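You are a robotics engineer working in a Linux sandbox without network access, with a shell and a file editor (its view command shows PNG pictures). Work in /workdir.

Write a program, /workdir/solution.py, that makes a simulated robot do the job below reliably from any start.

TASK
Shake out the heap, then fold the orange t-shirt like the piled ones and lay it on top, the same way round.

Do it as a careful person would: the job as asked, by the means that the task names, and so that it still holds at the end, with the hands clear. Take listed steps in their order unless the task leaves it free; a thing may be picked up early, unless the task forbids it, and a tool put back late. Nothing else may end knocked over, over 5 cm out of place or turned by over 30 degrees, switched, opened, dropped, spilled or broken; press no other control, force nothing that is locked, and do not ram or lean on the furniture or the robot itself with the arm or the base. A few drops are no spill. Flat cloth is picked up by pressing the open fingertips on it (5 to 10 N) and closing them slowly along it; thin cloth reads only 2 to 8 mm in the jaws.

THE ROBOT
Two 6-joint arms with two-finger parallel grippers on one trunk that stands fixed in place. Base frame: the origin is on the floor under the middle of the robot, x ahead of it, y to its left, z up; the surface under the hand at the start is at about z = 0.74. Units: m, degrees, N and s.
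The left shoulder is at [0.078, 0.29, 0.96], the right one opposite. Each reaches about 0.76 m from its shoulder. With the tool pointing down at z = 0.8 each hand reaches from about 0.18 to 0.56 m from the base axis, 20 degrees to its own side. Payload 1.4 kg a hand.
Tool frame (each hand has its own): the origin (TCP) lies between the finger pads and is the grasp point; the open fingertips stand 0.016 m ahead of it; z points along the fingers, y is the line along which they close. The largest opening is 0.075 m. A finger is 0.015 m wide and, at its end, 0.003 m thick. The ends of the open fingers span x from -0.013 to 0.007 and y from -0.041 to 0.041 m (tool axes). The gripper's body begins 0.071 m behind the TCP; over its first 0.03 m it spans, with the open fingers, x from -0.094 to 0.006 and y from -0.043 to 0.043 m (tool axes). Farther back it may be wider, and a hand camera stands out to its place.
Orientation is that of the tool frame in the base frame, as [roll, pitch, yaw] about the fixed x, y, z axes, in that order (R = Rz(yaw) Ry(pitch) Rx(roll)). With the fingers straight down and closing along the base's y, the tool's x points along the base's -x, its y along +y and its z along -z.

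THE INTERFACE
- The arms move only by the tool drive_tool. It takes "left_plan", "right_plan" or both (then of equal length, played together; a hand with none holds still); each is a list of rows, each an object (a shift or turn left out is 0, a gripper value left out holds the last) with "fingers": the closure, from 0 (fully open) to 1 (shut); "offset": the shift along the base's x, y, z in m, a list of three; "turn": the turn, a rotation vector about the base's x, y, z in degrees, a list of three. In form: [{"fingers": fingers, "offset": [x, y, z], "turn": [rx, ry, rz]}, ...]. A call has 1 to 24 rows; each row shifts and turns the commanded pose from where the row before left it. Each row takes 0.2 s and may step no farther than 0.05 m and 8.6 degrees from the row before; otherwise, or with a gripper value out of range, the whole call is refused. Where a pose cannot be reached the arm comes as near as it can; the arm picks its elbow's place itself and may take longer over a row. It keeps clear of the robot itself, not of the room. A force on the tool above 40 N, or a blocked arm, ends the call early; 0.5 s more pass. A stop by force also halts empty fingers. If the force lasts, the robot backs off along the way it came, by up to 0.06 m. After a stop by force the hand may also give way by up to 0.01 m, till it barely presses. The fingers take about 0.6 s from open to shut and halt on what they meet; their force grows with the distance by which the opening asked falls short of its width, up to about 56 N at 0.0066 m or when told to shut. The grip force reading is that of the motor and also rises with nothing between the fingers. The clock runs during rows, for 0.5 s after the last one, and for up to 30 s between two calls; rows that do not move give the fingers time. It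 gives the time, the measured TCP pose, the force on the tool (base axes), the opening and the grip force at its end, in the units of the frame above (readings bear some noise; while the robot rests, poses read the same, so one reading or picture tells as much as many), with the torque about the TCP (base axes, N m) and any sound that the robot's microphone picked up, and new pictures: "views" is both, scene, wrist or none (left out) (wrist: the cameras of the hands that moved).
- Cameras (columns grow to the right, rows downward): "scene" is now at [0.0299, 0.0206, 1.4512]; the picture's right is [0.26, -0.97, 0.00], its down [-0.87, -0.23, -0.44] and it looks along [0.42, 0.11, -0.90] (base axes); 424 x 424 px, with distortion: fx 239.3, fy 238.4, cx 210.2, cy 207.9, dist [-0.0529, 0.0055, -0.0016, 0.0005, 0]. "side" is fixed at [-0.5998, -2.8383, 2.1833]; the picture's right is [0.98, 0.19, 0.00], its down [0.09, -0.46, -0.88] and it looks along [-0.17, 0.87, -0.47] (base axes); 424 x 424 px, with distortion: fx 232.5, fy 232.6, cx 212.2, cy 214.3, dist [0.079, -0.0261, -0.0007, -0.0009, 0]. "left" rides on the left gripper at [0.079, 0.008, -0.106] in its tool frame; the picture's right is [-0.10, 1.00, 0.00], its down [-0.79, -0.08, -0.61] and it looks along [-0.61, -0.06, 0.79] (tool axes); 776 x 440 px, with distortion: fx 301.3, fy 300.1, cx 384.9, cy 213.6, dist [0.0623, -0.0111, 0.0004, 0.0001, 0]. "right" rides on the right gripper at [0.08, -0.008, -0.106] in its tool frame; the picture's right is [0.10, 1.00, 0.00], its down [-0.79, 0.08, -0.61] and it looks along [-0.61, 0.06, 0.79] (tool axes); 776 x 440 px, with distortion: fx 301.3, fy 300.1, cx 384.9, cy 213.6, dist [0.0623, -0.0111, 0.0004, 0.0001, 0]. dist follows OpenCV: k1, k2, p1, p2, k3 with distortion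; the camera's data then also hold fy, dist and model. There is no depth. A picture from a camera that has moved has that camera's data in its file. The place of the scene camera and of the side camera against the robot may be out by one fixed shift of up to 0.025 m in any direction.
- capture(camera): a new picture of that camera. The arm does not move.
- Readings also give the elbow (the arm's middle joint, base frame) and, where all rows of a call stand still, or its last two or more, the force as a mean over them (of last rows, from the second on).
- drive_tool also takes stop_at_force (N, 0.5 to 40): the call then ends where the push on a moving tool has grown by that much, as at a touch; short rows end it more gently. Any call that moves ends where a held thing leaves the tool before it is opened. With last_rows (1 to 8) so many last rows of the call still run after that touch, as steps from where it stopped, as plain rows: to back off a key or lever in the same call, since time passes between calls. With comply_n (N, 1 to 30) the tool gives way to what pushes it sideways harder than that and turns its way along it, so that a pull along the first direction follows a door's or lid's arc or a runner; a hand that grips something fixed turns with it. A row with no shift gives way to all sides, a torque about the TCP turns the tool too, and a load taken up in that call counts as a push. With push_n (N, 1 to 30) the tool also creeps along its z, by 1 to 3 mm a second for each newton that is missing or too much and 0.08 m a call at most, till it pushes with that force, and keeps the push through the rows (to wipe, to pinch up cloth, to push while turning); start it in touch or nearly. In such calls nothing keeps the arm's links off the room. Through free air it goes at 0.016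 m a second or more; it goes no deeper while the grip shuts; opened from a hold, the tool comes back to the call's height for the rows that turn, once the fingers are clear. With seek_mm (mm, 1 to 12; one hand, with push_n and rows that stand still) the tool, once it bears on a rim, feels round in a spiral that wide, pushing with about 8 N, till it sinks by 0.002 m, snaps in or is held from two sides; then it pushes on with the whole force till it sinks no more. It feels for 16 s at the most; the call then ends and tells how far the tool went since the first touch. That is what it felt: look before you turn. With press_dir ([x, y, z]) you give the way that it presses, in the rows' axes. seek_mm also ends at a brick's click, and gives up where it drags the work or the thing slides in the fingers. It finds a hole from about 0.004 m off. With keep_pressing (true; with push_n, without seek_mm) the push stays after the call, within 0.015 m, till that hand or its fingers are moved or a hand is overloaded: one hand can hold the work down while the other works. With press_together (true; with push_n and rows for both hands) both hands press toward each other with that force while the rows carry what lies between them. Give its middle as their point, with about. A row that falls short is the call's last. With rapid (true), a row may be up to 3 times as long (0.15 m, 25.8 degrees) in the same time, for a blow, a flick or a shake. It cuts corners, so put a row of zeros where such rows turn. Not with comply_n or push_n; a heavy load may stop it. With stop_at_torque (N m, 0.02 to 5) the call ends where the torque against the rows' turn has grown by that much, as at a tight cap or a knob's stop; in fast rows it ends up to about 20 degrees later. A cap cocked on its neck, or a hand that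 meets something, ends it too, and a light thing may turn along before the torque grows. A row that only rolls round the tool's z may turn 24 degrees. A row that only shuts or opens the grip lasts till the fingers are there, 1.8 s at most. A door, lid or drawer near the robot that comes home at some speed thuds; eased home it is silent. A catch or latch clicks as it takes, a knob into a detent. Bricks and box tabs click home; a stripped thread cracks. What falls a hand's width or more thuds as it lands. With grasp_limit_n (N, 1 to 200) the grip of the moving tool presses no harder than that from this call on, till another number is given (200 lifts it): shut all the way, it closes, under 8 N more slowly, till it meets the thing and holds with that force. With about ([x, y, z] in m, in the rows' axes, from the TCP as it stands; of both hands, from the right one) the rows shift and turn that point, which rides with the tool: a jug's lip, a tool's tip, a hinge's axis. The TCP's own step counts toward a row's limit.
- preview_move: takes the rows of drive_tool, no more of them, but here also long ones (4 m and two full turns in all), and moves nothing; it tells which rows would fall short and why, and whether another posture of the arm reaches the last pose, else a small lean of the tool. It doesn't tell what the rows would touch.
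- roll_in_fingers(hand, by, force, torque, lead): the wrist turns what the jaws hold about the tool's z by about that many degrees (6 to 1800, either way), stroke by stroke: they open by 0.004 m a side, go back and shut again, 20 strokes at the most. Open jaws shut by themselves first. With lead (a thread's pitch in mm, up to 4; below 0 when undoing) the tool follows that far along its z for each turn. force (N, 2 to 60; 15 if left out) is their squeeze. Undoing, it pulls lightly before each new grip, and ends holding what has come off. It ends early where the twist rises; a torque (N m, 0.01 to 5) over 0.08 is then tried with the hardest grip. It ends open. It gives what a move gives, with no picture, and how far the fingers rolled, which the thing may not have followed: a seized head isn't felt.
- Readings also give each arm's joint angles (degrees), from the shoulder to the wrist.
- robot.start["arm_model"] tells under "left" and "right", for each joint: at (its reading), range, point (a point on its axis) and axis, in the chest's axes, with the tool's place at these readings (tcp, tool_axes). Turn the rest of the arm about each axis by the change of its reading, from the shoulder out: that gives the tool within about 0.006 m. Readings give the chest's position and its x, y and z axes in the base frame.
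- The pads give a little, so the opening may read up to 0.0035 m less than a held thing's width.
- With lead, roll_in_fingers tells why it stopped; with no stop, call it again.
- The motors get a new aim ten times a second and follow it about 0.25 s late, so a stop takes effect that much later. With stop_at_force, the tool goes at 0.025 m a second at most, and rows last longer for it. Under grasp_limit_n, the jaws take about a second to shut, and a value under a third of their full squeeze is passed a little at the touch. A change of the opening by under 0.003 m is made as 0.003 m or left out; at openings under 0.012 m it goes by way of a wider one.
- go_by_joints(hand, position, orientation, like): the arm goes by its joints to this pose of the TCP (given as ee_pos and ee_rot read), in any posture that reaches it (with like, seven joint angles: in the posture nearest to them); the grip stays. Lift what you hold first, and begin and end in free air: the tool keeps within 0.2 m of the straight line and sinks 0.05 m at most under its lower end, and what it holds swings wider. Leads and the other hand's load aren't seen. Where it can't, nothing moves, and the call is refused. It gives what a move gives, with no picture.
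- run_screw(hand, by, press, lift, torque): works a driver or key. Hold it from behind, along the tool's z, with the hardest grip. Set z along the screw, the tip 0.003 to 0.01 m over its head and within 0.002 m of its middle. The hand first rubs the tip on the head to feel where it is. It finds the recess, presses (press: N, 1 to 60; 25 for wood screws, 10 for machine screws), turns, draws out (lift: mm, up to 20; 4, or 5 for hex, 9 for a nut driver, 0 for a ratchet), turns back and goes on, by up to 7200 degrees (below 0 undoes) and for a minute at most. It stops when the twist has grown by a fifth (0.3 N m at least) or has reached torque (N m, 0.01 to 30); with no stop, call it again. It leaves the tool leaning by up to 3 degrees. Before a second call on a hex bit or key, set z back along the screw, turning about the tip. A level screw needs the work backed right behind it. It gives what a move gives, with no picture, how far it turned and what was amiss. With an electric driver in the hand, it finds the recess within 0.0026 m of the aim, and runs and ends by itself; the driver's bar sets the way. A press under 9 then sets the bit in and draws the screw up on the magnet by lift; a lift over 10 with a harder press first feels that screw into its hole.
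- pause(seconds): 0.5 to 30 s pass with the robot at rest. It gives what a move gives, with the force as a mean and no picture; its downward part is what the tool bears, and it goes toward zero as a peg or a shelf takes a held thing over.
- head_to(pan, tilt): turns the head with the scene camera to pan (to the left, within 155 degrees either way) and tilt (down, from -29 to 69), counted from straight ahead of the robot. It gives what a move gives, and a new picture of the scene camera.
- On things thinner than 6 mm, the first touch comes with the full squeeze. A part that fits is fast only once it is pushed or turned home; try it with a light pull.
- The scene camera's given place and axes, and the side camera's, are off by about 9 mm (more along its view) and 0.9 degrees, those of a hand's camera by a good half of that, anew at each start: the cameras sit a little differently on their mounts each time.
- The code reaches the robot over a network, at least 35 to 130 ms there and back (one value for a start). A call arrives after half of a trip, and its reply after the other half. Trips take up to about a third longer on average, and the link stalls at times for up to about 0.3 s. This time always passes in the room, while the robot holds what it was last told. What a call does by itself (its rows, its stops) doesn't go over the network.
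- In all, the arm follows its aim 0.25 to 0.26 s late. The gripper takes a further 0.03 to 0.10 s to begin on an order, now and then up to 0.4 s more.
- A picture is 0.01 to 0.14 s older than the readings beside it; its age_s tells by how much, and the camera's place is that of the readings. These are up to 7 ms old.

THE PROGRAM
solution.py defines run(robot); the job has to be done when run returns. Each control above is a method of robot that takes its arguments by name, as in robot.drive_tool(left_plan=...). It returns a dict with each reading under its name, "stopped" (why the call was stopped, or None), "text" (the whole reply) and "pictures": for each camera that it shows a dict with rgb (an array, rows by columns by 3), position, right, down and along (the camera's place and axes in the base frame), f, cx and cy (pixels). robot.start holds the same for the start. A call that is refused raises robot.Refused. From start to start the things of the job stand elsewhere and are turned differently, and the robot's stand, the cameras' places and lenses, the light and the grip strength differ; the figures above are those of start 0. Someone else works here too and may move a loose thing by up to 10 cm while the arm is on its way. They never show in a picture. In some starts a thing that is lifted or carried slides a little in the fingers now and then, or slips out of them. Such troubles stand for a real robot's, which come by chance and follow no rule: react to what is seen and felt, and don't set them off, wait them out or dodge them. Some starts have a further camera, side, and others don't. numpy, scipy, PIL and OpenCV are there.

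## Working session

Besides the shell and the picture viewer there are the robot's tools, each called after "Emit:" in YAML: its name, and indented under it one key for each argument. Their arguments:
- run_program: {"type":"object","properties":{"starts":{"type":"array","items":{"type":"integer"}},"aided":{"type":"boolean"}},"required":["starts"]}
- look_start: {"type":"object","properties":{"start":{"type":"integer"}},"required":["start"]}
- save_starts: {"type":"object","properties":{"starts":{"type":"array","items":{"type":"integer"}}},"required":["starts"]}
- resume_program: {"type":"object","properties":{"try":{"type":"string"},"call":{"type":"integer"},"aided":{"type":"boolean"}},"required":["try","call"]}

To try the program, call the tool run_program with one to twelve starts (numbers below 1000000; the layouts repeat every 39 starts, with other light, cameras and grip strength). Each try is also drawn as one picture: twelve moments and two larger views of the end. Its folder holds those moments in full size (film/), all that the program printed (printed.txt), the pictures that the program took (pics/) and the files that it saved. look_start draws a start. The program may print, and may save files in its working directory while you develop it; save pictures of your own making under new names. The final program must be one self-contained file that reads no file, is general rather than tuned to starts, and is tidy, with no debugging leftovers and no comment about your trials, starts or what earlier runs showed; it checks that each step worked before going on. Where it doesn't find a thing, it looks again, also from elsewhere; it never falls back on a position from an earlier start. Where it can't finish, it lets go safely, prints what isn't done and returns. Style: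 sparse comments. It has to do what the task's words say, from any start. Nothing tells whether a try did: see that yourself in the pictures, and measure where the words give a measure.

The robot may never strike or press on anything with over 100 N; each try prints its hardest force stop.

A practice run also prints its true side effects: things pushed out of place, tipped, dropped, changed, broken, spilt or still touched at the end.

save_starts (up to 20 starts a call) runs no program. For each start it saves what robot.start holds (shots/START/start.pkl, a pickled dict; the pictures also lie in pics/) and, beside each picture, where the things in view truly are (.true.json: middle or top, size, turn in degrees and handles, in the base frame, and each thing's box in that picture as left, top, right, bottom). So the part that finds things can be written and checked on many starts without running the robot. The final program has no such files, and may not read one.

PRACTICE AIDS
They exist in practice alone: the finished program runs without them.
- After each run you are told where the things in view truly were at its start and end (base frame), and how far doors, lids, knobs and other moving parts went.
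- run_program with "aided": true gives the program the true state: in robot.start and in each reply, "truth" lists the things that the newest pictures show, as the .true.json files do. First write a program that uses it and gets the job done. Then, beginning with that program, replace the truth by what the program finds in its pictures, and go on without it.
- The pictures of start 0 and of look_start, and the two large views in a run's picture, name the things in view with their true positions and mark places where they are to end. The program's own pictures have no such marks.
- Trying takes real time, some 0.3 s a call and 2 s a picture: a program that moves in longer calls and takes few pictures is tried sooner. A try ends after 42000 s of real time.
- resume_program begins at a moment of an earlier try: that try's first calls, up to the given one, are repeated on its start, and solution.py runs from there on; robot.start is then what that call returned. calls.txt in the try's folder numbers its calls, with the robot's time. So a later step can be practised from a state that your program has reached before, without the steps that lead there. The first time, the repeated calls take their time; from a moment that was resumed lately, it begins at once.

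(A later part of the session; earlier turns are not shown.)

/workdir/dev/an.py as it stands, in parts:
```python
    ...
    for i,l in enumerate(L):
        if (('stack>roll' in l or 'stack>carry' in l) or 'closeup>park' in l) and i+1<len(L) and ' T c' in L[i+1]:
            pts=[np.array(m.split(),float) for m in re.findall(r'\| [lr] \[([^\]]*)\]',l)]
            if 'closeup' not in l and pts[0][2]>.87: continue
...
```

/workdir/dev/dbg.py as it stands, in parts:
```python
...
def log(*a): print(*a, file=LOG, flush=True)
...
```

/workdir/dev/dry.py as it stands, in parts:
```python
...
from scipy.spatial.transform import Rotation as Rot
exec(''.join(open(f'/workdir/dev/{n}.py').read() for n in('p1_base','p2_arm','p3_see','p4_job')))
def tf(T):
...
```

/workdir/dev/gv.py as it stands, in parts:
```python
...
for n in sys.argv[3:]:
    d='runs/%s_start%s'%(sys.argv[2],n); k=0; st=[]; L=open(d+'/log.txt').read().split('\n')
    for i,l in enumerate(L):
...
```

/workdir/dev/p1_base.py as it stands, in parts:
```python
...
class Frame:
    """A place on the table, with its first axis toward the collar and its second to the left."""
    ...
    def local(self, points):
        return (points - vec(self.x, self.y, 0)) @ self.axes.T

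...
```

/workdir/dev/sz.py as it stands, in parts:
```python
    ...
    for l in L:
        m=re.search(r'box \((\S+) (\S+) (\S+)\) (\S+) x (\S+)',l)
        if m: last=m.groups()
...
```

Emit:
run_program:
  starts: [2,4,6,7,9,13,39,40,47,49,50,51]
  aided: true

```text
start 2: the program ran to its end; ended at 237 s after 88 calls; force stops 0; side effects: none; picture: runs/049_start2/film.png
truly, at the start (base frame, m): orange baby t-shirt middle [0.505, 0.198, 0.742], its own corners (two of the hem, then the upper outer ends) [[0.307, 0.31, 0.742], [0.341, 0.043, 0.744], [0.617, 0.002, 0.743], [0.566, 0.417, 0.743]], the middle of its top edge [0.664, 0.218, 0.742], 100% lying open; folded teal t-shirt middle [0.42, -0.262, 0.794], turned -70.0 degrees; folded blue t-shirt middle [0.422, -0.254, 0.774], turned -70.0 degrees; folded cream t-shirt middle [0.421, -0.258, 0.754], turned -71.0 degrees; clothes tray middle [0.42, -0.261, 0.746], turned -71.0 degrees
truly, at the end (base frame, m): orange baby t-shirt middle [0.415, -0.259, 0.818], its own corners (two of the hem, then the upper outer ends) [[0.441, -0.202, 0.817], [0.471, -0.337, 0.825], [0.416, -0.242, 0.821], [0.449, -0.205, 0.805]], the middle of its top edge [0.517, -0.254, 0.791], 32% lying open; folded teal t-shirt middle [0.419, -0.261, 0.794], turned -71.0 degrees
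!! 60 fold_hem>scoop stopped in row 10 (left hand):
END c [-3.  3.] top 0.842 neck [ 95. -25.]

start 4: the program ran to its end; ended at 260 s after 95 calls; force stops 0; side effects: none; picture: runs/049_start4/film.png
truly, at the start (base frame, m): orange baby t-shirt middle [0.443, 0.145, 0.742], its own corners (two of the hem, then the upper outer ends) [[0.223, 0.199, 0.742], [0.327, -0.049, 0.744], [0.604, -0.015, 0.743], [0.444, 0.371, 0.743]], the middle of its top edge [0.592, 0.206, 0.742], 100% lying open; folded teal t-shirt middle [0.42, -0.256, 0.794], turned -77.0 degrees; folded blue t-shirt middle [0.424, -0.249, 0.774], turned -77.0 degrees; folded cream t-shirt middle [0.422, -0.252, 0.754], turned -78.0 degrees; clothes tray middle [0.421, -0.255, 0.746], turned -77.0 degrees
truly, at the end (base frame, m): orange baby t-shirt middle [0.424, -0.264, 0.819], its own corners (two of the hem, then the upper outer ends) [[0.464, -0.221, 0.808], [0.482, -0.307, 0.819], [0.443, -0.252, 0.81], [0.464, -0.216, 0.808]], the middle of its top edge [0.516, -0.241, 0.792], 30% lying open; folded teal t-shirt middle [0.42, -0.256, 0.794], turned -77.0 degrees
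!! 69 fold_hem>scoop stopped in row 6 (right hand):
END c [ 2. -9.] top 0.84 neck [97. -7.]

start 6: the program ran to its end; ended at 237 s after 88 calls; force stops 0; side effects: none; picture: runs/049_start6/film.png
truly, at the start (base frame, m): orange baby t-shirt middle [0.439, 0.16, 0.742], its own corners (two of the hem, then the upper outer ends) [[0.285, 0.325, 0.742], [0.236, 0.06, 0.744], [0.488, -0.062, 0.743], [0.563, 0.349, 0.743]], the middle of its top edge [0.598, 0.131, 0.742], 100% lying open; folded teal t-shirt middle [0.344, -0.264, 0.794], turned -90.0 degrees; folded blue t-shirt middle [0.348, -0.263, 0.774], turned -90.0 degrees; folded cream t-shirt middle [0.344, -0.267, 0.754], turned -91.0 degrees; clothes tray middle [0.345, -0.263, 0.746], turned -90.0 degrees
truly, at the end (base frame, m): orange baby t-shirt middle [0.351, -0.27, 0.819], its own corners (two of the hem, then the upper outer ends) [[0.4, -0.205, 0.813], [0.401, -0.343, 0.805], [0.374, -0.272, 0.818], [0.356, -0.273, 0.817]], the middle of its top edge [0.442, -0.267, 0.792], 31% lying open; folded teal t-shirt middle [0.344, -0.264, 0.794], turned -90.0 degrees; folded blue t-shirt middle [0.348, -0.263, 0.774], turned -90.0 degrees; folded cream t-shirt middle [0.344, -0.267, 0.754], turned -91.0 degrees; clothes tray middle [0.345, -0.263, 0.746], turned -90.0 degrees
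!! 64 fold_hem>scoop stopped in row 7 (right hand):
END c [ 7. -6.] top 0.842 neck [98. -3.]

start 7: the program ran to its end; ended at 269 s after 98 calls; force stops 0; side effects: none; picture: runs/049_start7/film.png
truly, at the start (base frame, m): orange baby t-shirt middle [0.445, 0.087, 0.742], its own corners (two of the hem, then the upper outer ends) [[0.227, 0.146, 0.742], [0.325, -0.104, 0.744], [0.603, -0.075, 0.743], [0.45, 0.314, 0.743]], the middle of its top edge [0.595, 0.147, 0.742], 100% lying open; folded teal t-shirt middle [0.385, -0.342, 0.794], turned -74.0 degrees; folded blue t-shirt middle [0.389, -0.335, 0.774], turned -74.0 degrees; folded cream t-shirt middle [0.387, -0.338, 0.754], turned -75.0 degrees; clothes tray middle [0.386, -0.341, 0.746], turned -74.0 degrees
truly, at the end (base frame, m): orange baby t-shirt middle [0.368, -0.344, 0.82], its own corners (two of the hem, then the upper outer ends) [[0.397, -0.324, 0.811], [0.433, -0.382, 0.809], [0.375, -0.337, 0.834], [0.38, -0.338, 0.817]], the middle of its top edge [0.454, -0.302, 0.808], 29% lying open; folded teal t-shirt middle [0.385, -0.342, 0.794], turned -74.0 degrees; folded blue t-shirt middle [0.389, -0.335, 0.774], turned -74.0 degrees; folded cream t-shirt middle [0.387, -0.339, 0.754], turned -75.0 degrees; clothes tray middle [0.386, -0.341, 0.746], turned -74.0 degrees
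!! 71 fold_hem>scoop stopped in row 10 (right hand)
END c [-17.   3.] top 0.847 neck [77. 19.]

start 9: the program ran to its end; ended at 250 s after 89 calls; force stops 0; side effects: none; picture: runs/049_start9/film.png
truly, at the start (base frame, m): orange baby t-shirt middle [0.414, 0.087, 0.742], its own corners (two of the hem, then the upper outer ends) [[0.194, 0.138, 0.742], [0.301, -0.109, 0.744], [0.578, -0.07, 0.743], [0.412, 0.313, 0.743]], the middle of its top edge [0.562, 0.151, 0.742], 100% lying open; folded teal t-shirt middle [0.389, -0.307, 0.794], turned -104.0 degrees; folded blue t-shirt middle [0.391, -0.315, 0.774], turned -103.0 degrees; folded cream t-shirt middle [0.388, -0.317, 0.754], turned -105.0 degrees; clothes tray middle [0.39, -0.306, 0.746], turned -104.0 degrees
truly, at the end (base frame, m): orange baby t-shirt middle [0.392, -0.304, 0.822], its own corners (two of the hem, then the upper outer ends) [[0.442, -0.279, 0.822], [0.419, -0.378, 0.807], [0.405, -0.297, 0.834], [0.379, -0.298, 0.813]], the middle of its top edge [0.485, -0.323, 0.791], 28% lying open; folded teal t-shirt middle [0.389, -0.307, 0.794], turned -104.0 degrees; folded blue t-shirt middle [0.391, -0.315, 0.774], turned -103.0 degrees; folded cream t-shirt middle [0.388, -0.317, 0.754], turned -105.0 degrees; clothes tray middle [0.39, -0.306, 0.746], turned -104.0 degrees
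!! 65 fold_hem>scoop stopped in row 10 (right hand)
END c [2. 4.] top 0.85 neck [97.  8.]

start 13: the program ran to its end; ended at 276 s after 98 calls; force stops 0; side effects: none; picture: runs/049_start13/film.png
truly, at the start (base frame, m): orange baby t-shirt middle [0.373, 0.141, 0.742], its own corners (two of the hem, then the upper outer ends) [[0.214, 0.301, 0.742], [0.173, 0.035, 0.744], [0.429, -0.079, 0.743], [0.492, 0.334, 0.743]], the middle of its top edge [0.533, 0.116, 0.742], 100% lying open; folded teal t-shirt middle [0.324, -0.296, 0.794], turned -63.0 degrees; folded blue t-shirt middle [0.325, -0.292, 0.774], turned -62.0 degrees; folded cream t-shirt middle [0.325, -0.295, 0.754], turned -64.0 degrees; clothes tray middle [0.325, -0.295, 0.746], turned -63.0 degrees
truly, at the end (base frame, m): orange baby t-shirt middle [0.345, -0.265, 0.813], its own corners (two of the hem, then the upper outer ends) [[0.358, -0.178, 0.783], [0.445, -0.304, 0.783], [0.36, -0.222, 0.822], [0.358, -0.264, 0.809]], the middle of its top edge [0.412, -0.232, 0.779], 29% lying open; folded teal t-shirt middle [0.321, -0.299, 0.794], turned -59.0 degrees; folded blue t-shirt middle [0.325, -0.292, 0.774], turned -62.0 degrees; folded cream t-shirt middle [0.324, -0.295, 0.754], turned -64.0 degrees; clothes tray middle [0.324, -0.295, 0.746], turned -63.0 degrees
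!! 68 fold_hem>scoop stopped in row 7 (right hand):
END c [38. 17.] top 0.837 neck [113.  11.]

start 39: the program ran to its end; ended at 233 s after 85 calls; force stops 0; side effects: none; picture: runs/049_start39/film.png
truly, at the start (base frame, m): orange baby t-shirt middle [0.484, 0.076, 0.742], its own corners (two of the hem, then the upper outer ends) [[0.283, 0.18, 0.742], [0.325, -0.085, 0.744], [0.602, -0.117, 0.743], [0.538, 0.296, 0.743]], the middle of its top edge [0.643, 0.1, 0.742], 100% lying open; folded teal t-shirt middle [0.426, -0.403, 0.794], turned -96.0 degrees; folded blue t-shirt middle [0.429, -0.406, 0.774], turned -96.0 degrees; folded cream t-shirt middle [0.426, -0.41, 0.754], turned -97.0 degrees; clothes tray middle [0.428, -0.403, 0.746], turned -96.0 degrees
truly, at the end (base frame, m): orange baby t-shirt middle [0.425, -0.395, 0.825], its own corners (two of the hem, then the upper outer ends) [[0.474, -0.361, 0.815], [0.422, -0.477, 0.819], [0.442, -0.382, 0.829], [0.436, -0.375, 0.818]], the middle of its top edge [0.495, -0.406, 0.806], 25% lying open; folded teal t-shirt middle [0.422, -0.397, 0.794], turned -98.0 degrees; folded blue t-shirt middle [0.425, -0.402, 0.774], turned -97.0 degrees; folded cream t-shirt middle [0.422, -0.406, 0.754], turned -98.0 degrees; clothes tray middle [0.428, -0.403, 0.746], turned -96.0 degrees
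!! 59 fold_hem>scoop stopped in row 10 (right hand)
END c [3. 2.] top 0.861 neck [74.  1.]

start 40: the program ran to its end; ended at 227 s after 84 calls; force stops 0; side effects: none; picture: runs/049_start40/film.png
truly, at the start (base frame, m): orange baby t-shirt middle [0.498, 0.038, 0.742], its own corners (two of the hem, then the upper outer ends) [[0.31, 0.165, 0.742], [0.321, -0.104, 0.744], [0.594, -0.167, 0.743], [0.576, 0.251, 0.743]], the middle of its top edge [0.658, 0.045, 0.742], 100% lying open; folded teal t-shirt middle [0.431, -0.394, 0.794], turned -63.0 degrees; folded blue t-shirt middle [0.433, -0.39, 0.774], turned -63.0 degrees; folded cream t-shirt middle [0.432, -0.393, 0.754], turned -64.0 degrees; clothes tray middle [0.432, -0.393, 0.746], turned -63.0 degrees
truly, at the end (base frame, m): orange baby t-shirt middle [0.42, -0.402, 0.822], its own corners (two of the hem, then the upper outer ends) [[0.442, -0.374, 0.806], [0.492, -0.427, 0.817], [0.439, -0.372, 0.835], [0.427, -0.406, 0.809]], the middle of its top edge [0.511, -0.349, 0.807], 27% lying open; folded teal t-shirt middle [0.431, -0.394, 0.794], turned -63.0 degrees; folded blue t-shirt middle [0.433, -0.39, 0.774], turned -63.0 degrees; folded cream t-shirt middle [0.432, -0.393, 0.754], turned -64.0 degrees; clothes tray middle [0.432, -0.393, 0.746], turned -63.0 degrees
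!! 77 stack>let_go left hand out of reach, approa
END c [-13.  -2.] top 0.846 neck [92.  4.]

start 47: the program ran to its end; ended at 239 s after 84 calls; force stops 0; side effects: none; picture: runs/049_start47/film.png
truly, at the start (base frame, m): orange baby t-shirt middle [0.479, 0.204, 0.742], its own corners (two of the hem, then the upper outer ends) [[0.283, 0.315, 0.742], [0.315, 0.048, 0.744], [0.592, 0.007, 0.743], [0.541, 0.422, 0.743]], the middle of its top edge [0.639, 0.223, 0.742], 100% lying open; folded teal t-shirt middle [0.404, -0.201, 0.794], turned -96.0 degrees; folded blue t-shirt middle [0.407, -0.205, 0.774], turned -96.0 degrees; folded cream t-shirt middle [0.404, -0.208, 0.754], turned -97.0 degrees; clothes tray middle [0.405, -0.201, 0.746], turned -96.0 degrees
truly, at the end (base frame, m): orange baby t-shirt middle [0.397, -0.211, 0.82], its own corners (two of the hem, then the upper outer ends) [[0.465, -0.122, 0.812], [0.416, -0.284, 0.809], [0.405, -0.183, 0.827], [0.44, -0.215, 0.807]], the middle of its top edge [0.491, -0.246, 0.791], 30% lying open
!! 58 fold_hem>scoop stopped in row 4 (right hand):
!! 60 fold_hem>scoop stopped in row 11 (right hand)

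start 49: the program ran to its end; ended at 266 s after 100 calls; force stops 0; side effects: none; picture: runs/049_start49/film.png
truly, at the start (base frame, m): orange baby t-shirt middle [0.402, 0.195, 0.742], its own corners (two of the hem, then the upper outer ends) [[0.199, 0.295, 0.742], [0.248, 0.03, 0.744], [0.526, 0.005, 0.743], [0.451, 0.416, 0.743]], the middle of its top edge [0.561, 0.224, 0.742], 100% lying open; folded teal t-shirt middle [0.368, -0.249, 0.794], turned -89.0 degrees; folded blue t-shirt middle [0.373, -0.247, 0.774], turned -89.0 degrees; folded cream t-shirt middle [0.369, -0.251, 0.754], turned -90.0 degrees; clothes tray middle [0.369, -0.248, 0.746], turned -89.0 degrees
truly, at the end (base frame, m): orange baby t-shirt middle [0.368, -0.252, 0.818], its own corners (two of the hem, then the upper outer ends) [[0.421, -0.213, 0.811], [0.416, -0.282, 0.816], [0.423, -0.237, 0.806], [0.374, -0.246, 0.809]], the middle of its top edge [0.465, -0.25, 0.793], 31% lying open; folded teal t-shirt middle [0.368, -0.249, 0.794], turned -89.0 degrees; folded blue t-shirt middle [0.373, -0.247, 0.774], turned -89.0 degrees; folded cream t-shirt middle [0.369, -0.251, 0.754], turned -90.0 degrees; clothes tray middle [0.369, -0.248, 0.746], turned -89.0 degrees
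!! 74 fold_hem>scoop stopped in row 7 (right hand):
!! 76 fold_hem>scoop stopped in row 9 (right hand):
END c [-0. -3.] top 0.843 neck [97. -3.]

start 50: the program ran to its end; ended at 253 s after 93 calls; force stops 0; side effects: none; picture: runs/049_start50/film.png
truly, at the start (base frame, m): orange baby t-shirt middle [0.477, 0.036, 0.742], its own corners (two of the hem, then the upper outer ends) [[0.341, 0.217, 0.742], [0.265, -0.041, 0.744], [0.502, -0.189, 0.743], [0.621, 0.212, 0.743]], the middle of its top edge [0.632, -0.01, 0.742], 100% lying open; folded teal t-shirt middle [0.493, -0.383, 0.794], turned -81.0 degrees; folded blue t-shirt middle [0.497, -0.376, 0.774], turned -80.0 degrees; folded cream t-shirt middle [0.495, -0.379, 0.754], turned -81.0 degrees; clothes tray middle [0.494, -0.382, 0.746], turned -81.0 degrees
truly, at the end (base frame, m): orange baby t-shirt middle [0.482, -0.372, 0.825], its own corners (two of the hem, then the upper outer ends) [[0.514, -0.333, 0.809], [0.518, -0.457, 0.806], [0.503, -0.362, 0.806], [0.488, -0.364, 0.812]], the middle of its top edge [0.529, -0.355, 0.806], 27% lying open; folded teal t-shirt middle [0.485, -0.376, 0.794], turned -85.0 degrees; folded blue t-shirt middle [0.491, -0.371, 0.774], turned -84.0 degrees; folded cream t-shirt middle [0.489, -0.375, 0.754], turned -85.0 degrees; clothes tray middle [0.494, -0.382, 0.746], turned -81.0 degrees
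END c [-3.  4.] top 0.854 neck [46. 17.]

start 51: the program ran to its end; ended at 312 s after 151 calls; force stops 0; side effects: none; picture: runs/049_start51/film.png
truly, at the start (base frame, m): orange baby t-shirt middle [0.427, 0.252, 0.742], its own corners (two of the hem, then the upper outer ends) [[0.304, 0.442, 0.742], [0.21, 0.19, 0.744], [0.436, 0.025, 0.743], [0.583, 0.417, 0.743]], the middle of its top edge [0.578, 0.195, 0.742], 100% lying open; folded teal t-shirt middle [0.368, -0.177, 0.794], turned -100.0 degrees; folded blue t-shirt middle [0.371, -0.183, 0.774], turned -99.0 degrees; folded cream t-shirt middle [0.368, -0.186, 0.754], turned -101.0 degrees; clothes tray middle [0.369, -0.176, 0.746], turned -100.0 degrees
truly, at the end (base frame, m): orange baby t-shirt middle [0.381, 0.154, 0.754], its own corners (two of the hem, then the upper outer ends) [[0.327, 0.196, 0.755], [0.331, 0.097, 0.756], [0.361, 0.194, 0.754], [0.355, 0.153, 0.761]], the middle of its top edge [0.278, 0.131, 0.742], 30% lying open; folded blue t-shirt middle [0.371, -0.183, 0.774], turned -99.0 degrees; folded teal t-shirt middle [0.368, -0.177, 0.794], turned -100.0 degrees; folded cream t-shirt middle [0.368, -0.186, 0.754], turned -101.0 degrees; clothes tray middle [0.369, -0.176, 0.746], turned -100.0 degrees
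set_down>press right hand out of reach, appro
!! 102 stack>straddle>set_down>set_down>press right hand out of reach, appro
!! 103 stack>straddle>set_down>set_down>press right hand out of reach, appro
!! 104 stack>straddle>set_down>set_down right hand out of reach, appro
!! 105 stack>straddle>set_down>set_down>press right hand out of reach, appro
!! 106 stack>straddle>set_down>set_down>press right hand out of reach, appro
!! 107 stack>straddle>set_down>set_down>press right hand out of reach, appro
!! 108 stack>straddle>set_down>set_down>press right hand out of reach, appro
!! 109 stack>straddle>set_down>set_down right hand out of reach, appro
!! 110 stack>straddle>set_down>set_down>press right hand out of reach, appro
!! 111 stack>straddle>set_down>set_down>press right hand out of reach, appro
!! 112 stack>straddle>set_down>set_down>press right hand out of reach, appro
!! 113 stack>straddle>set_down>set_down>press right hand out of reach, appro
!! 114 stack>gather right hand out of reach, appro
missed: the fingers got no hold of the fold
!! 121 stack>straddle>set_down>set_down right hand out of reach, appro
!! 122 stack>straddle>set_down>set_down>press right hand out of reach, appro
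!! 123 stack>straddle>set_down>set_down>press right hand out of reach, appro
!! 124 stack>straddle>set_down>set_down>press right hand out of reach, appro
!! 125 stack>straddle>set_down>set_down>press right hand out of reach, appro
!! 126 stack>gather right hand out of reach, appro
missed: the fingers got no hold of the fold
!! 133 stack>straddle>set_down>set_down right hand out of reach, appro
!! 134 stack>straddle>set_down>set_down>press right hand out of reach, appro
!! 138 stack>straddle>set_down>set_down right hand out of reach, appro
!! 139 stack>straddle>set_down>set_down>press right hand out of reach, appro
!! 140 stack>straddle>set_down>set_down>press right hand out of reach, appro
!! 141 stack>straddle>set_down>set_down>press right hand out of reach, appro
!! 142 stack>straddle>set_down>set_down>press right hand out of reach, appro
!! 144 stack>straddle>set_down>set_down>press right hand out of reach, appro
!! 145 stack>straddle>set_down>set_down>press right hand out of reach, appro
!! 146 stack>straddle>set_down>set_down>press right hand out of reach, appro
!! 147 stack>straddle>set_down>set_down>press right hand out of reach, appro
!! 148 stack>gather right hand out of reach, appro
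missed: the fingers got no hold of the fold
FAILED the fingers got no hold of the fold
```

```bash
cd /workdir; python3 dev/sz.py runs/049_start*; python3 dev/an.py runs/049_start*; python3 dev/ga.py runs/049_start{39,40,47,49,50,51}; cp m.png m1.png; python3 dev/ga.py runs/049_start{2,4,6,7,9,13}
```

```text
13     strip .342 x .140 a5.9 pack .175 x .155 a0.7 | along -42..115 across -66..94 neck 112,10 hem [[94, 85], [104, -68]] top 0.837 g 6/4 8/8
2      strip .341 x .138 a7.0 pack .193 x .149 a2.4 | along -91..110 across -71..76 neck 94,-25 hem [[40, 49], [24, -89]] top 0.842 g 5/3 7/6
39     strip .334 x .140 a6.9 pack .186 x .155 a5.1 | along -67..94 across -75..69 neck 73,1 hem [[46, 43], [11, -79]] top 0.861 g 4/5 7/7
4      strip .338 x .135 a7.7 pack .187 x .147 a2.1 | along -80..99 across -80..78 neck 96,-6 hem [[51, 24], [49, -64]] top 0.84 g 4/5 8/7
40     strip .339 x .135 a6.5 pack .189 x .147 a5.8 | along -89..86 across -73..68 neck 91,3 hem [[19, 13], [39, -57]] top 0.846 g 6/4 8/7
47     strip .348 x .133 a4.3 pack .185 x .146 a4.5 g 4/5 7/8
49     strip .339 x .145 a11.4 pack .185 x .159 a10.7 | along -77..92 across -89..75 neck 96,-2 hem [[54, 35], [47, -34]] top 0.843 g 6/6 9/7
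50     strip .340 x .147 a7.8 pack .179 x .162 a5.3 | along -70..85 across -70..68 neck 45,17 hem [[33, 40], [26, -84]] top 0.854 g 5/3 8/7
51     strip .341 x .128 a4.8 pack .199 x .146 a7.3 | along -153..49 across 239..405 neck -142,287 hem [[-105, 361], [-85, 263]] top 0.789 g 4/5 52/52 52/52 52/52 52/52
6      strip .340 x .142 a6.7 pack .177 x .156 a5.2 | along -68..98 across -88..75 neck 98,-2 hem [[56, 59], [57, -79]] top 0.842 g 4/4 8/8
7      strip .337 x .144 a9.6 pack .186 x .157 a8.1 | along -100..85 across -72..75 neck 77,19 hem [[16, 14], [35, -52]] top 0.847 g 4/5 8/7
9      strip .344 x .137 a1.2 pack .186 x .152 a1.4 | along -69..97 across -69..75 neck 97,7 hem [[45, 40], [46, -62]] top 0.85 g 6/6 7/6
13  pe  -4 | h -4 fold -12 col  -2 ax  -5 v-2.9 | h -3 fold  -5 col   2 ax  -1 v-86.1 | h -2 fold  -1 col   4 ax  -3 v4.8 | h -2 fold  -1 col   1 ax  -1 | END fold   2 col   0 ax   0 |
2   pe   2 | h  5 fold  -9 col -12 ax -13 v-15.5 | h 11 fold  -4 col  -2 ax  -9 v-4.9 | h 10 fold  -6 col  -3 ax -10 v-6.3 | h  8 fold  -8 col  -4 ax -11 | END fold  -9 col  -4 ax -11 |
39  pe   4 | h  8 fold   4 col  -9 ax  -1 v-8.7 | h 12 fold   0 col -14 ax   1 | h 10 fold   2 col  -9 ax   2 v-16.1 | END fold   2 col -12 ax   2 |
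4   pe   1 | h  7 fold   3 col  11 ax   5 v1.0 | h  5 fold   1 col   7 ax   4 v0.0 | END fold   3 col   6 ax   3 |
40  pe   0 | h  6 fold  -1 col   9 ax   6 v2.1 | h  0 fold  -6 col   5 ax   1 v3.7 | h  2 fold  -6 col   3 ax   0 v4.9 | END fold  -5 col   3 ax   0 |
47  pe   1 | h -4 fold  -3 col -10 ax -10 v-8.8 | h  0 fold  -2 col  -5 ax  -6 v-9.2 | END fold  -5 col  -7 ax  -7 |
49  pe   1 | h -4 fold   7 col   4 ax   4 v4.2 | h -5 fold   4 col   0 ax   1 v1.3 | END fold  -1 col   0 ax   0 |
50  pe   5 | h  8 fold   7 col   6 ax  -5 v-4.3 | h  8 fold   9 col   5 ax   7 v2.8 | h  9 fold   7 col   0 ax  13 v-9.1 | END fold   0 col  -5 ax   7 |
51  pe   0 |
6   pe   0 | h -2 fold   2 col   4 ax   5 v-0.6 | h -2 fold   2 col   3 ax   5 v-4.4 | END fold   2 col   3 ax   4 |
7   pe   0 | h  1 fold   2 col   3 ax   4 v0.3 | h  0 fold   0 col   4 ax   5 v4.1 | h  1 fold   3 col   4 ax   8 v7.2 | END fold   6 col   6 ax   9 |
9   pe   0 | h -1 fold   8 col  -1 ax   6 v4.8 | h -5 fold   4 col  -1 ax   3 v-0.0 | END fold   1 col  -1 ax   2 |
```

View /workdir/m.png

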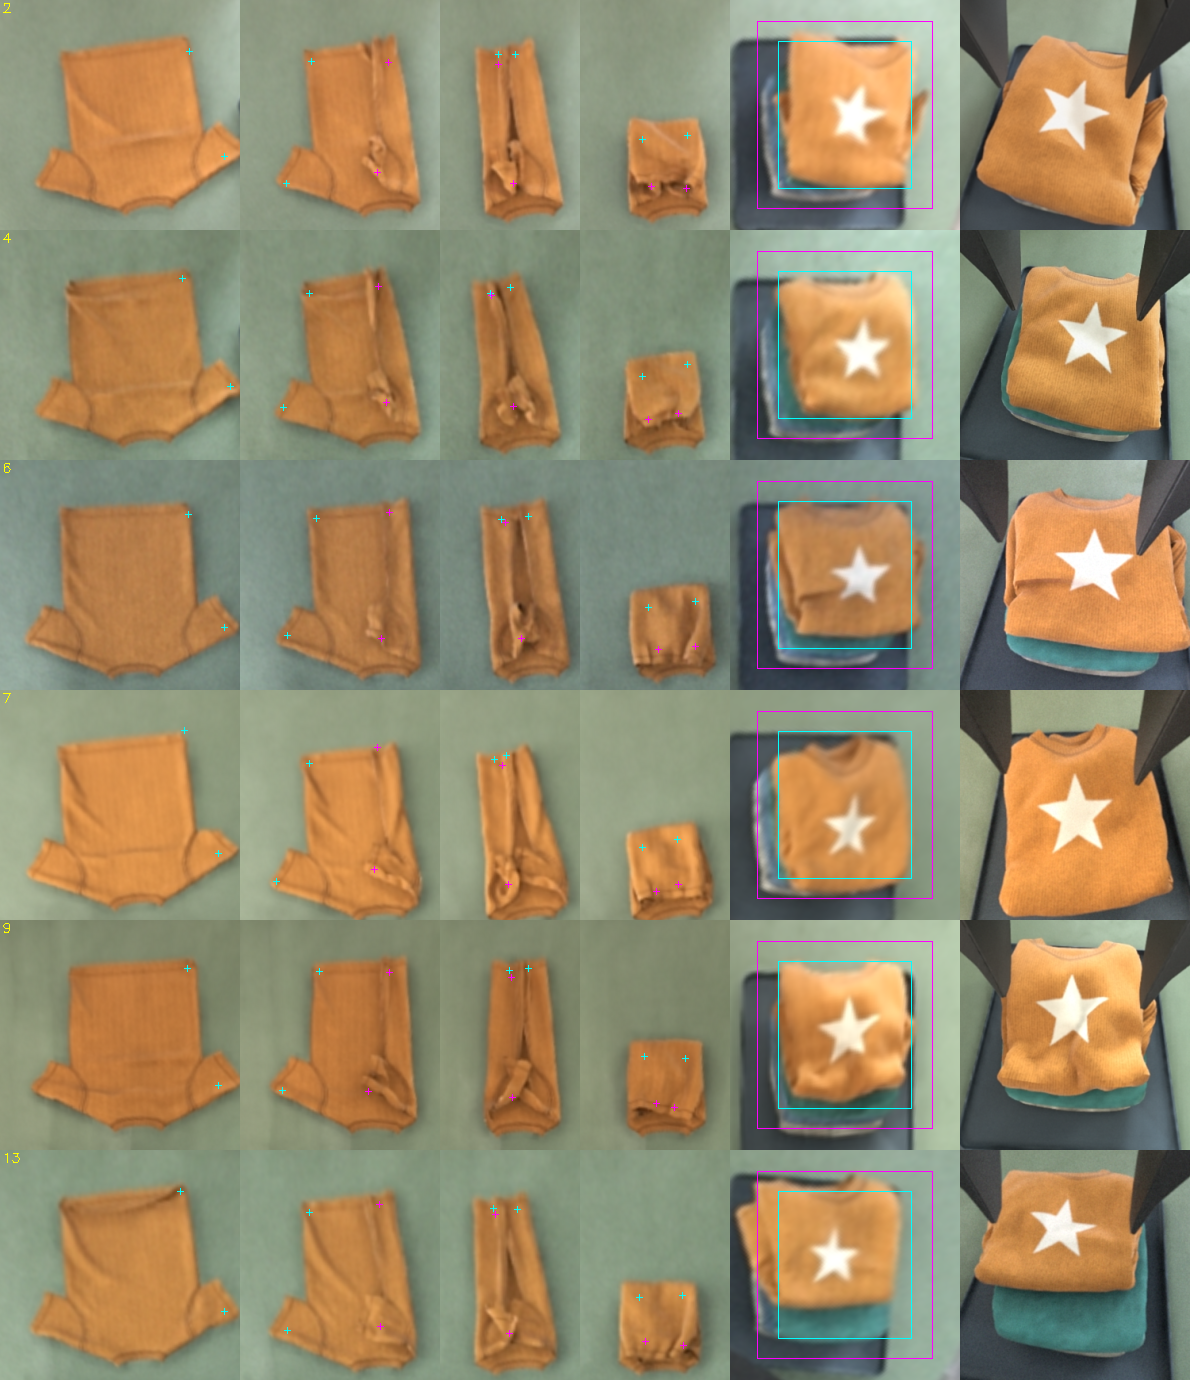

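View /workdir/m1.png

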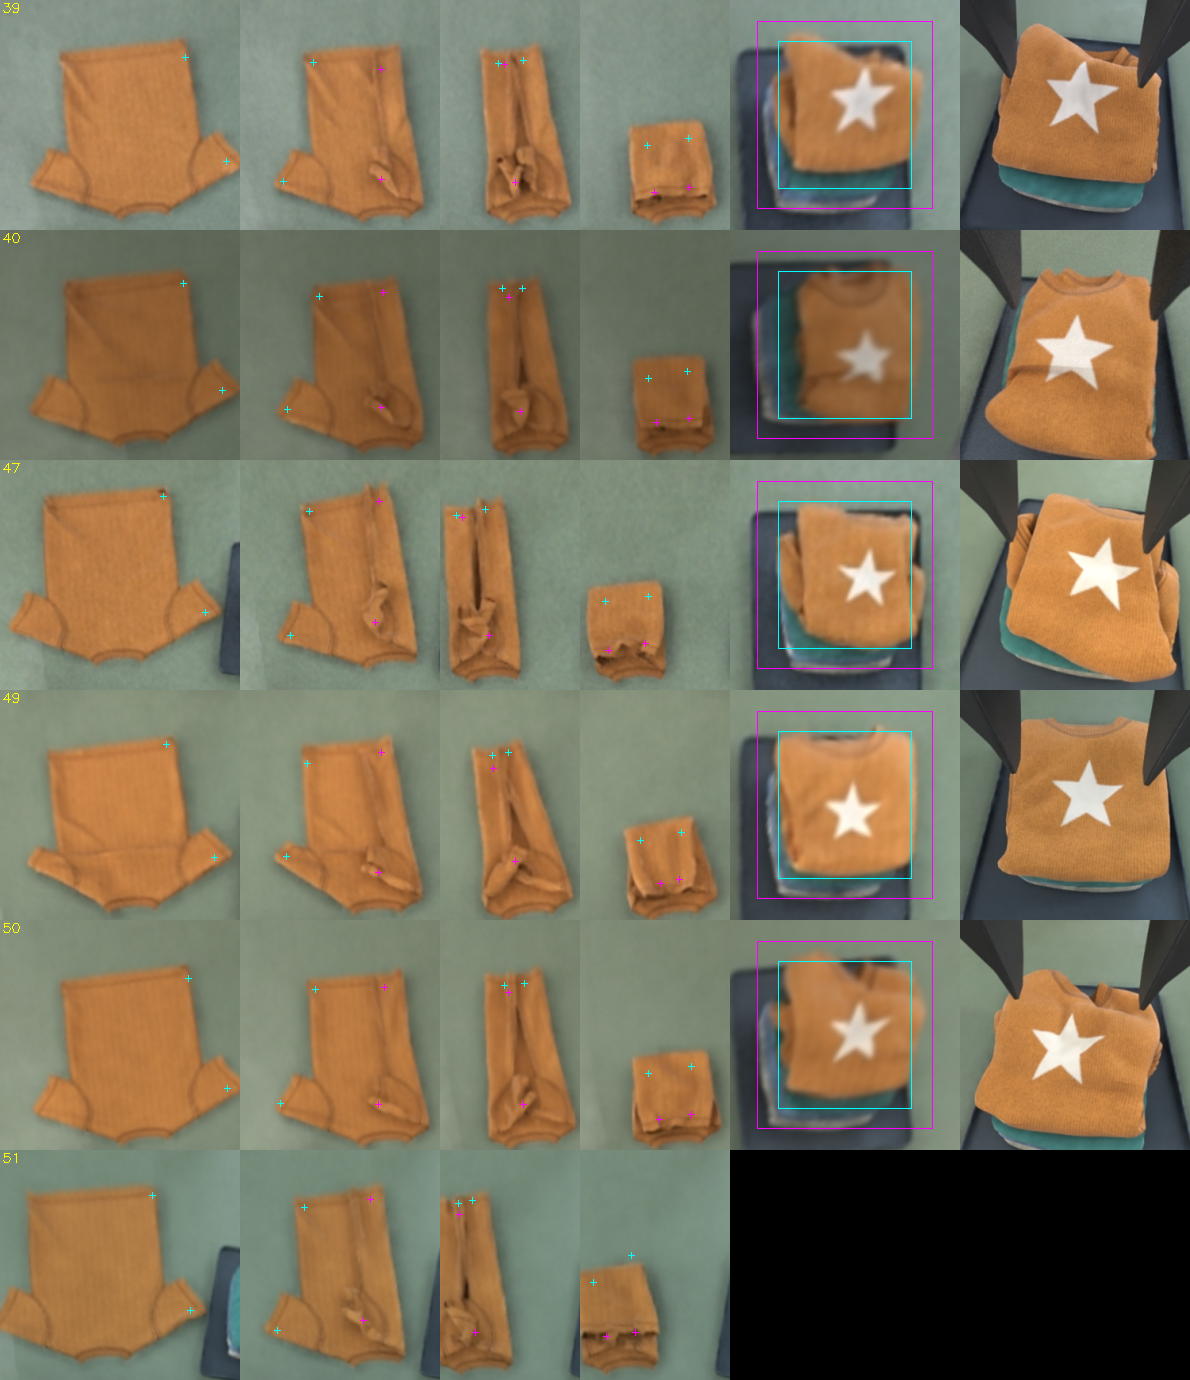

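```bash
cd /workdir; cat > dev/hc.py <<'E'
# hc.py dirs : hem corners (across, from the middle) stage by stage, and the hang
import sys,re,numpy as np,ast
sys.path.insert(0,'/workdir/dev'); from sv import *
def g(T,k): return np.array(ast.literal_eval(re.search(k+r' (\[\[.*?\]\]|\[.*?\])',T).group(1)))
for d in sys.argv[1:]:
    L=open(d+'/log.txt').read().split('\n'); s='%-3s'%d.split('start')[-1]
    def pts(l): return np.array([m.split() for m in re.findall(r'\| [lr] \[([^\]]*)\]',l)],float)
    def first(k): return [i for i,l in enumerate(L) if k in l]
    def box(i):
        j=[k for k in range(i) if ' box ' in L[k]][-1]; m=re.search(r'box \((\S+) (\S+) (\S+)\) (\S+) x',L[j]); return Frame(*map(float,m.groups()[:3])),L[j-1],float(m.group(4))
    try:
        f,T,_=box(first('fold_hem>')[0]); s+=' strip %s'%(f.local(g(T,'own')[:2])[:,1]*1e3).round().astype(int)
        i=first('fold_hem>carry')[-1]; o=f.local(g(L[i+1],'own')[:2]); h=f.local(pts(L[i]))
        s+=' held %s z%s hands %s'%((o[:,1]*1e3).round().astype(int),((o[:,2]-h[:,2])*1e3).round().astype(int),(h[:,1]*1e3).round().astype(int))
        f,T,ln=box(first('stack>gather')[-1]); s+=' table %s'%(f.local(g(T,'own')[:2])[:,1]*1e3).round().astype(int)
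        for i in first('stack>roll')[:2]:
            h=pts(L[i]); v=h[0]-h[1]; f=Frame(*h.mean(0)[:2],np.degrees(np.arctan2(v[1],v[0]))-90); n=f.local(g(L[i+1],'neck'))
            s+=' | %s neck %d,%d drop-len %d'%((f.local(g(L[i+1],'own')[:2])[:,1]*1e3).round().astype(int),n[0]*1e3,n[1]*1e3,(h[:,2].mean()-n[2]-ln)*1e3)
    except IndexError: pass
    print(s.replace('[ ','[').replace('  ',' '))
E
python3 dev/hc.py runs/049_start*; for n in 50 39 13; do echo == $n; grep -E -A2 "stack>roll" runs/049_start$n/log.txt | grep -v "^--" | sed 's/t=[0-9/]*//; s/  */ /g; s/ own .*//; s/stack>roll>carry//; s/top.*neck/neck/' | cut -c1-150 | tail -n +3; done
```

```text
13 strip [5 9] held [26 -20] z[-7 -22] hands [32 -43] table [33 -29] | [66 -59] neck 10,2 drop-len -27 | [53 -63] neck 17,-5 drop-len -25
2  strip [8 -5] held [55 -34] z[-20 -19] hands [31 -39] table [60 -51] | [45 -77] neck 9,-28 drop-len -18 | [44 -75] neck 30,-38 drop-len -19
39 strip [-2 -5] held [32 -23] z[-31 -9] hands [38 -33] table [33 -48] | [47 -63] neck 18,6 drop-len -18 | [39 -65] neck 45,0 drop-len -25
4  strip [10 19] held [15 -21] z[-28 -11] hands [32 -31] table [19 -20] | [47 -31] neck -4,25 drop-len -28 | [38 -33] neck 26,12 drop-len -24
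40 strip [-10 15] held [27 -29] z[-27 -22] hands [35 -31] table [30 -31] | [46 -38] neck 0,23 drop-len -22 | [ 5 -58] neck 37,-37 drop-len -24
47 strip [3 -6] held [37 -9] z[-24 -13] hands [45 -30] table [41 -26] | [70 -40] neck 0,-11 drop-len -22 | [67 -36] neck 21,-19 drop-len -22
49 strip [-12 21] held [7 32] z[-19 -1] hands [21 -19] table [17 12] | [31 -11] neck 0,0 drop-len -22 | [24 -12] neck 19,-1 drop-len -24
50 strip [4 2] held [25 -21] z[-9 -26] hands [34 -32] table [27 -31] | [46 -35] neck 18,16 drop-len -19 | [14 -59] neck -1,-23 drop-len -25
51 strip [0 8] held [41 -37] z[-22 -26] hands [26 -34] table [47 -52]
6  strip [-1 -16] held [36 -30] z[-15 -12] hands [33 -42] table [41 -44] | [65 -59] neck -6,5 drop-len -27 | [61 -58] neck 29,-2 drop-len -28
7  strip [-4 -5] held [14 -29] z[-23 -27] hands [31 -15] table [13 -36] | [20 -49] neck 19,9 drop-len -29 | [ 7 -58] neck 36,-5 drop-len -32
9  strip [3 -8] held [24 -19] z[-3 -23] hands [21 -15] table [44 -44] | [55 -64] neck 8,7 drop-len -19 | [46 -51] neck 21,7 drop-len -21
== 50
082  | l [ 0.505 -0.334 0.988] e[-11 -7 -2] F[-4 6 0] g0.0072 | r [ 0.534 -0.411 0.987] e[-4 11 -1] F[ 2 -1 1] g0.0067
 T c [0.528, -0.376, 0.924] neck [0.526, -0.395, 0.834]
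083  | l [ 0.437 -0.348 0.844] e[-1 -6 11] F[0 1 2] g0.0070 | r [ 0.457 -0.433 0.83 ] e[-1 4 -3] F[ 1 -1 0] g0.0066
 T c [0.499, -0.382, 0.829] neck [0.532, -0.385, 0.806]
 landing [ 9. -12.] -4.3
084  | l [ 0.472 -0.329 0.884] e[-2 -5 13] F[ 2 -2 1] g0.0070 | r [ 0.494 -0.417 0.863] e[-4 2 -7] F[ 5 -5 -2] g0.0066
 T c [0.526, -0.356, 0.835] neck [0.584, -0.334, 0.767]
085  | l [ 0.425 -0.337 0.835] e[ 0 -4 2] F[-2 6 1] g0.0070 | r [ 0.447 -0.426 0.829] e[-2 2 -3] F[ 2 -2 -1] g0.0066
 T c [0.496, -0.363, 0.822] neck [0.583, -0.343, 0.795]
 landing [ 4. 17.] 2.8
086  | l [ 0.495 -0.34 0.916] e[-3 -3 18] F[ 2 -5 1] g0.0070 | r [ 0.517 -0.426 0.9 ] e[-4 6 2] F[-3 5 0] g0.0066
 T c [0.525, -0.373, 0.857] neck [0.536, -0.356, 0.809]
087  | l [ 0.424 -0.354 0.835] e[-1 -3 2] F[ 3 -4 -1] g0.0070 | r [ 0.447 -0.441 0.829] e[-2 4 -4] F[ 2 -2 -1] g0.0066
 T c [0.489, -0.379, 0.825] neck [0.534, -0.358, 0.806]
 landing [ 3. -3.] -9.1
== 39
076  | l [ 0.462 -0.362 1.001] e[-7 -3 4] F[-7 10 0] g0.0066 | r [ 0.465 -0.453 0.988] e[-4 6 -3] F[-6 7 -3] g0.0073
 T c [0.478, -0.402, 0.93] neck [0.509, -0.407, 0.834]
077  | l [ 0.374 -0.357 0.833] e[ 0 -4 -1] F[-2 6 0] g0.0066 | r [ 0.374 -0.45 0.829] e[0 2 1] F[0 2 2] g0.0074
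 T c [0.426, -0.396, 0.823] neck [0.502, -0.415, 0.806]
 landing [-6. 4.] -8.7
078  | l [ 0.408 -0.367 0.859] e[-2 -4 -4] F[ 1 -2 -2] g0.0066 | r [ 0.415 -0.458 0.853] e[-2 5 -5] F[ 2 -3 -2] g0.0073
 T c [0.448, -0.404, 0.831] neck [0.499, -0.408, 0.806]
079  | l [ 0.378 -0.365 0.837] e[ 2 -4 3] F[0 1 1] g0.0066 | r [ 0.382 -0.458 0.829] e[-1 3 1] F[ 2 -1 1] g0.0074
 T c [0.429, -0.401, 0.825] neck [0.5, -0.409, 0.806]
 landing [-2. -1.] -16.1
== 13
085  | l [ 0.372 -0.214 0.988] e[ 1 -2 3] F[ 2 -6 2] g0.0073 | r [ 0.416 -0.3 0.985] e[-6 5 -1] F[-5 4 -2] g0.0070
 T c [0.389, -0.256, 0.93] neck [0.412, -0.254, 0.837]
086  | l [ 0.257 -0.273 0.829] e[ 2 -3 -4] F[ 3 -11 0] g0.0073 | r [ 0.301 -0.361 0.836] e[-5 3 1] F[-1 4 1] g0.0070
 T c [0.317, -0.293, 0.82] neck [0.399, -0.252, 0.805]
 landing [ -5. -33.] -2.9
087  | l [ 0.326 -0.202 0.905] e[ 2 -3 8] F[ 0 -1 2] g0.0073 | r [ 0.37 -0.29 0.896] e[-6 2 -2] F[ 3 -1 0] g0.0070
 T c [0.352, -0.237, 0.847] neck [0.391, -0.22, 0.76]
088  | l [ 0.247 -0.242 0.837] e[ 3 -2 4] F[ 1 -3 1] g0.0073 | r [ 0.293 -0.331 0.838] e[-3 2 4] F[0 1 1] g0.0070
 T c [0.303, -0.261, 0.817] neck [0.389, -0.215, 0.8]
 landing [-55. -36.] -86.1
089  | l [ 0.376 -0.136 0.919] e[ 1 -4 5] F[0 1 1] g0.0073 | r [ 0.424 -0.224 0.912] e[-3 1 -4] F[ 4 -2 0] g0.0070
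 T c [0.394, -0.174, 0.859] neck [0.409, -0.169, 0.767]
090  | l [ 0.277 -0.186 0.838] e[ 0 -3 5] F[-1 6 1] g0.0073 | r [ 0.325 -0.274 0.837] e[-4 1 3] F[1 2 2] g0.0070
 T c [0.33, -0.205, 0.804] neck [0.4, -0.175, 0.753]
 landing [21. 61.] 4.8
091  | l [ 0.402 -0.19 0.932] e[ 1 -2 3] F[-3 10 -2] g0.0073 | r [ 0.45 -0.278 0.938] e[-3 3 7] F[-1 2 1] g0.0070
 T c [0.425, -0.23, 0.877] neck [0.453, -0.228, 0.786]
092  | l [ 0.286 -0.249 0.837] e[ 1 -3 4] F[-2 10 0] g0.0073 | r [ 0.334 -0.337 0.839] e[-4 2 5] F[0 0 2] g0.0070
 T c [0.345, -0.265, 0.817] neck [0.413, -0.231, 0.781]
093 stack>let_go | l [ 0.286 -0.249 0.838] e[ 0 -3 5] F[-1 3 0] g0.0304 | r [ 0.335 -0.338 0.837] e[-3 1 3] F[1 1 2] g0.0299
```

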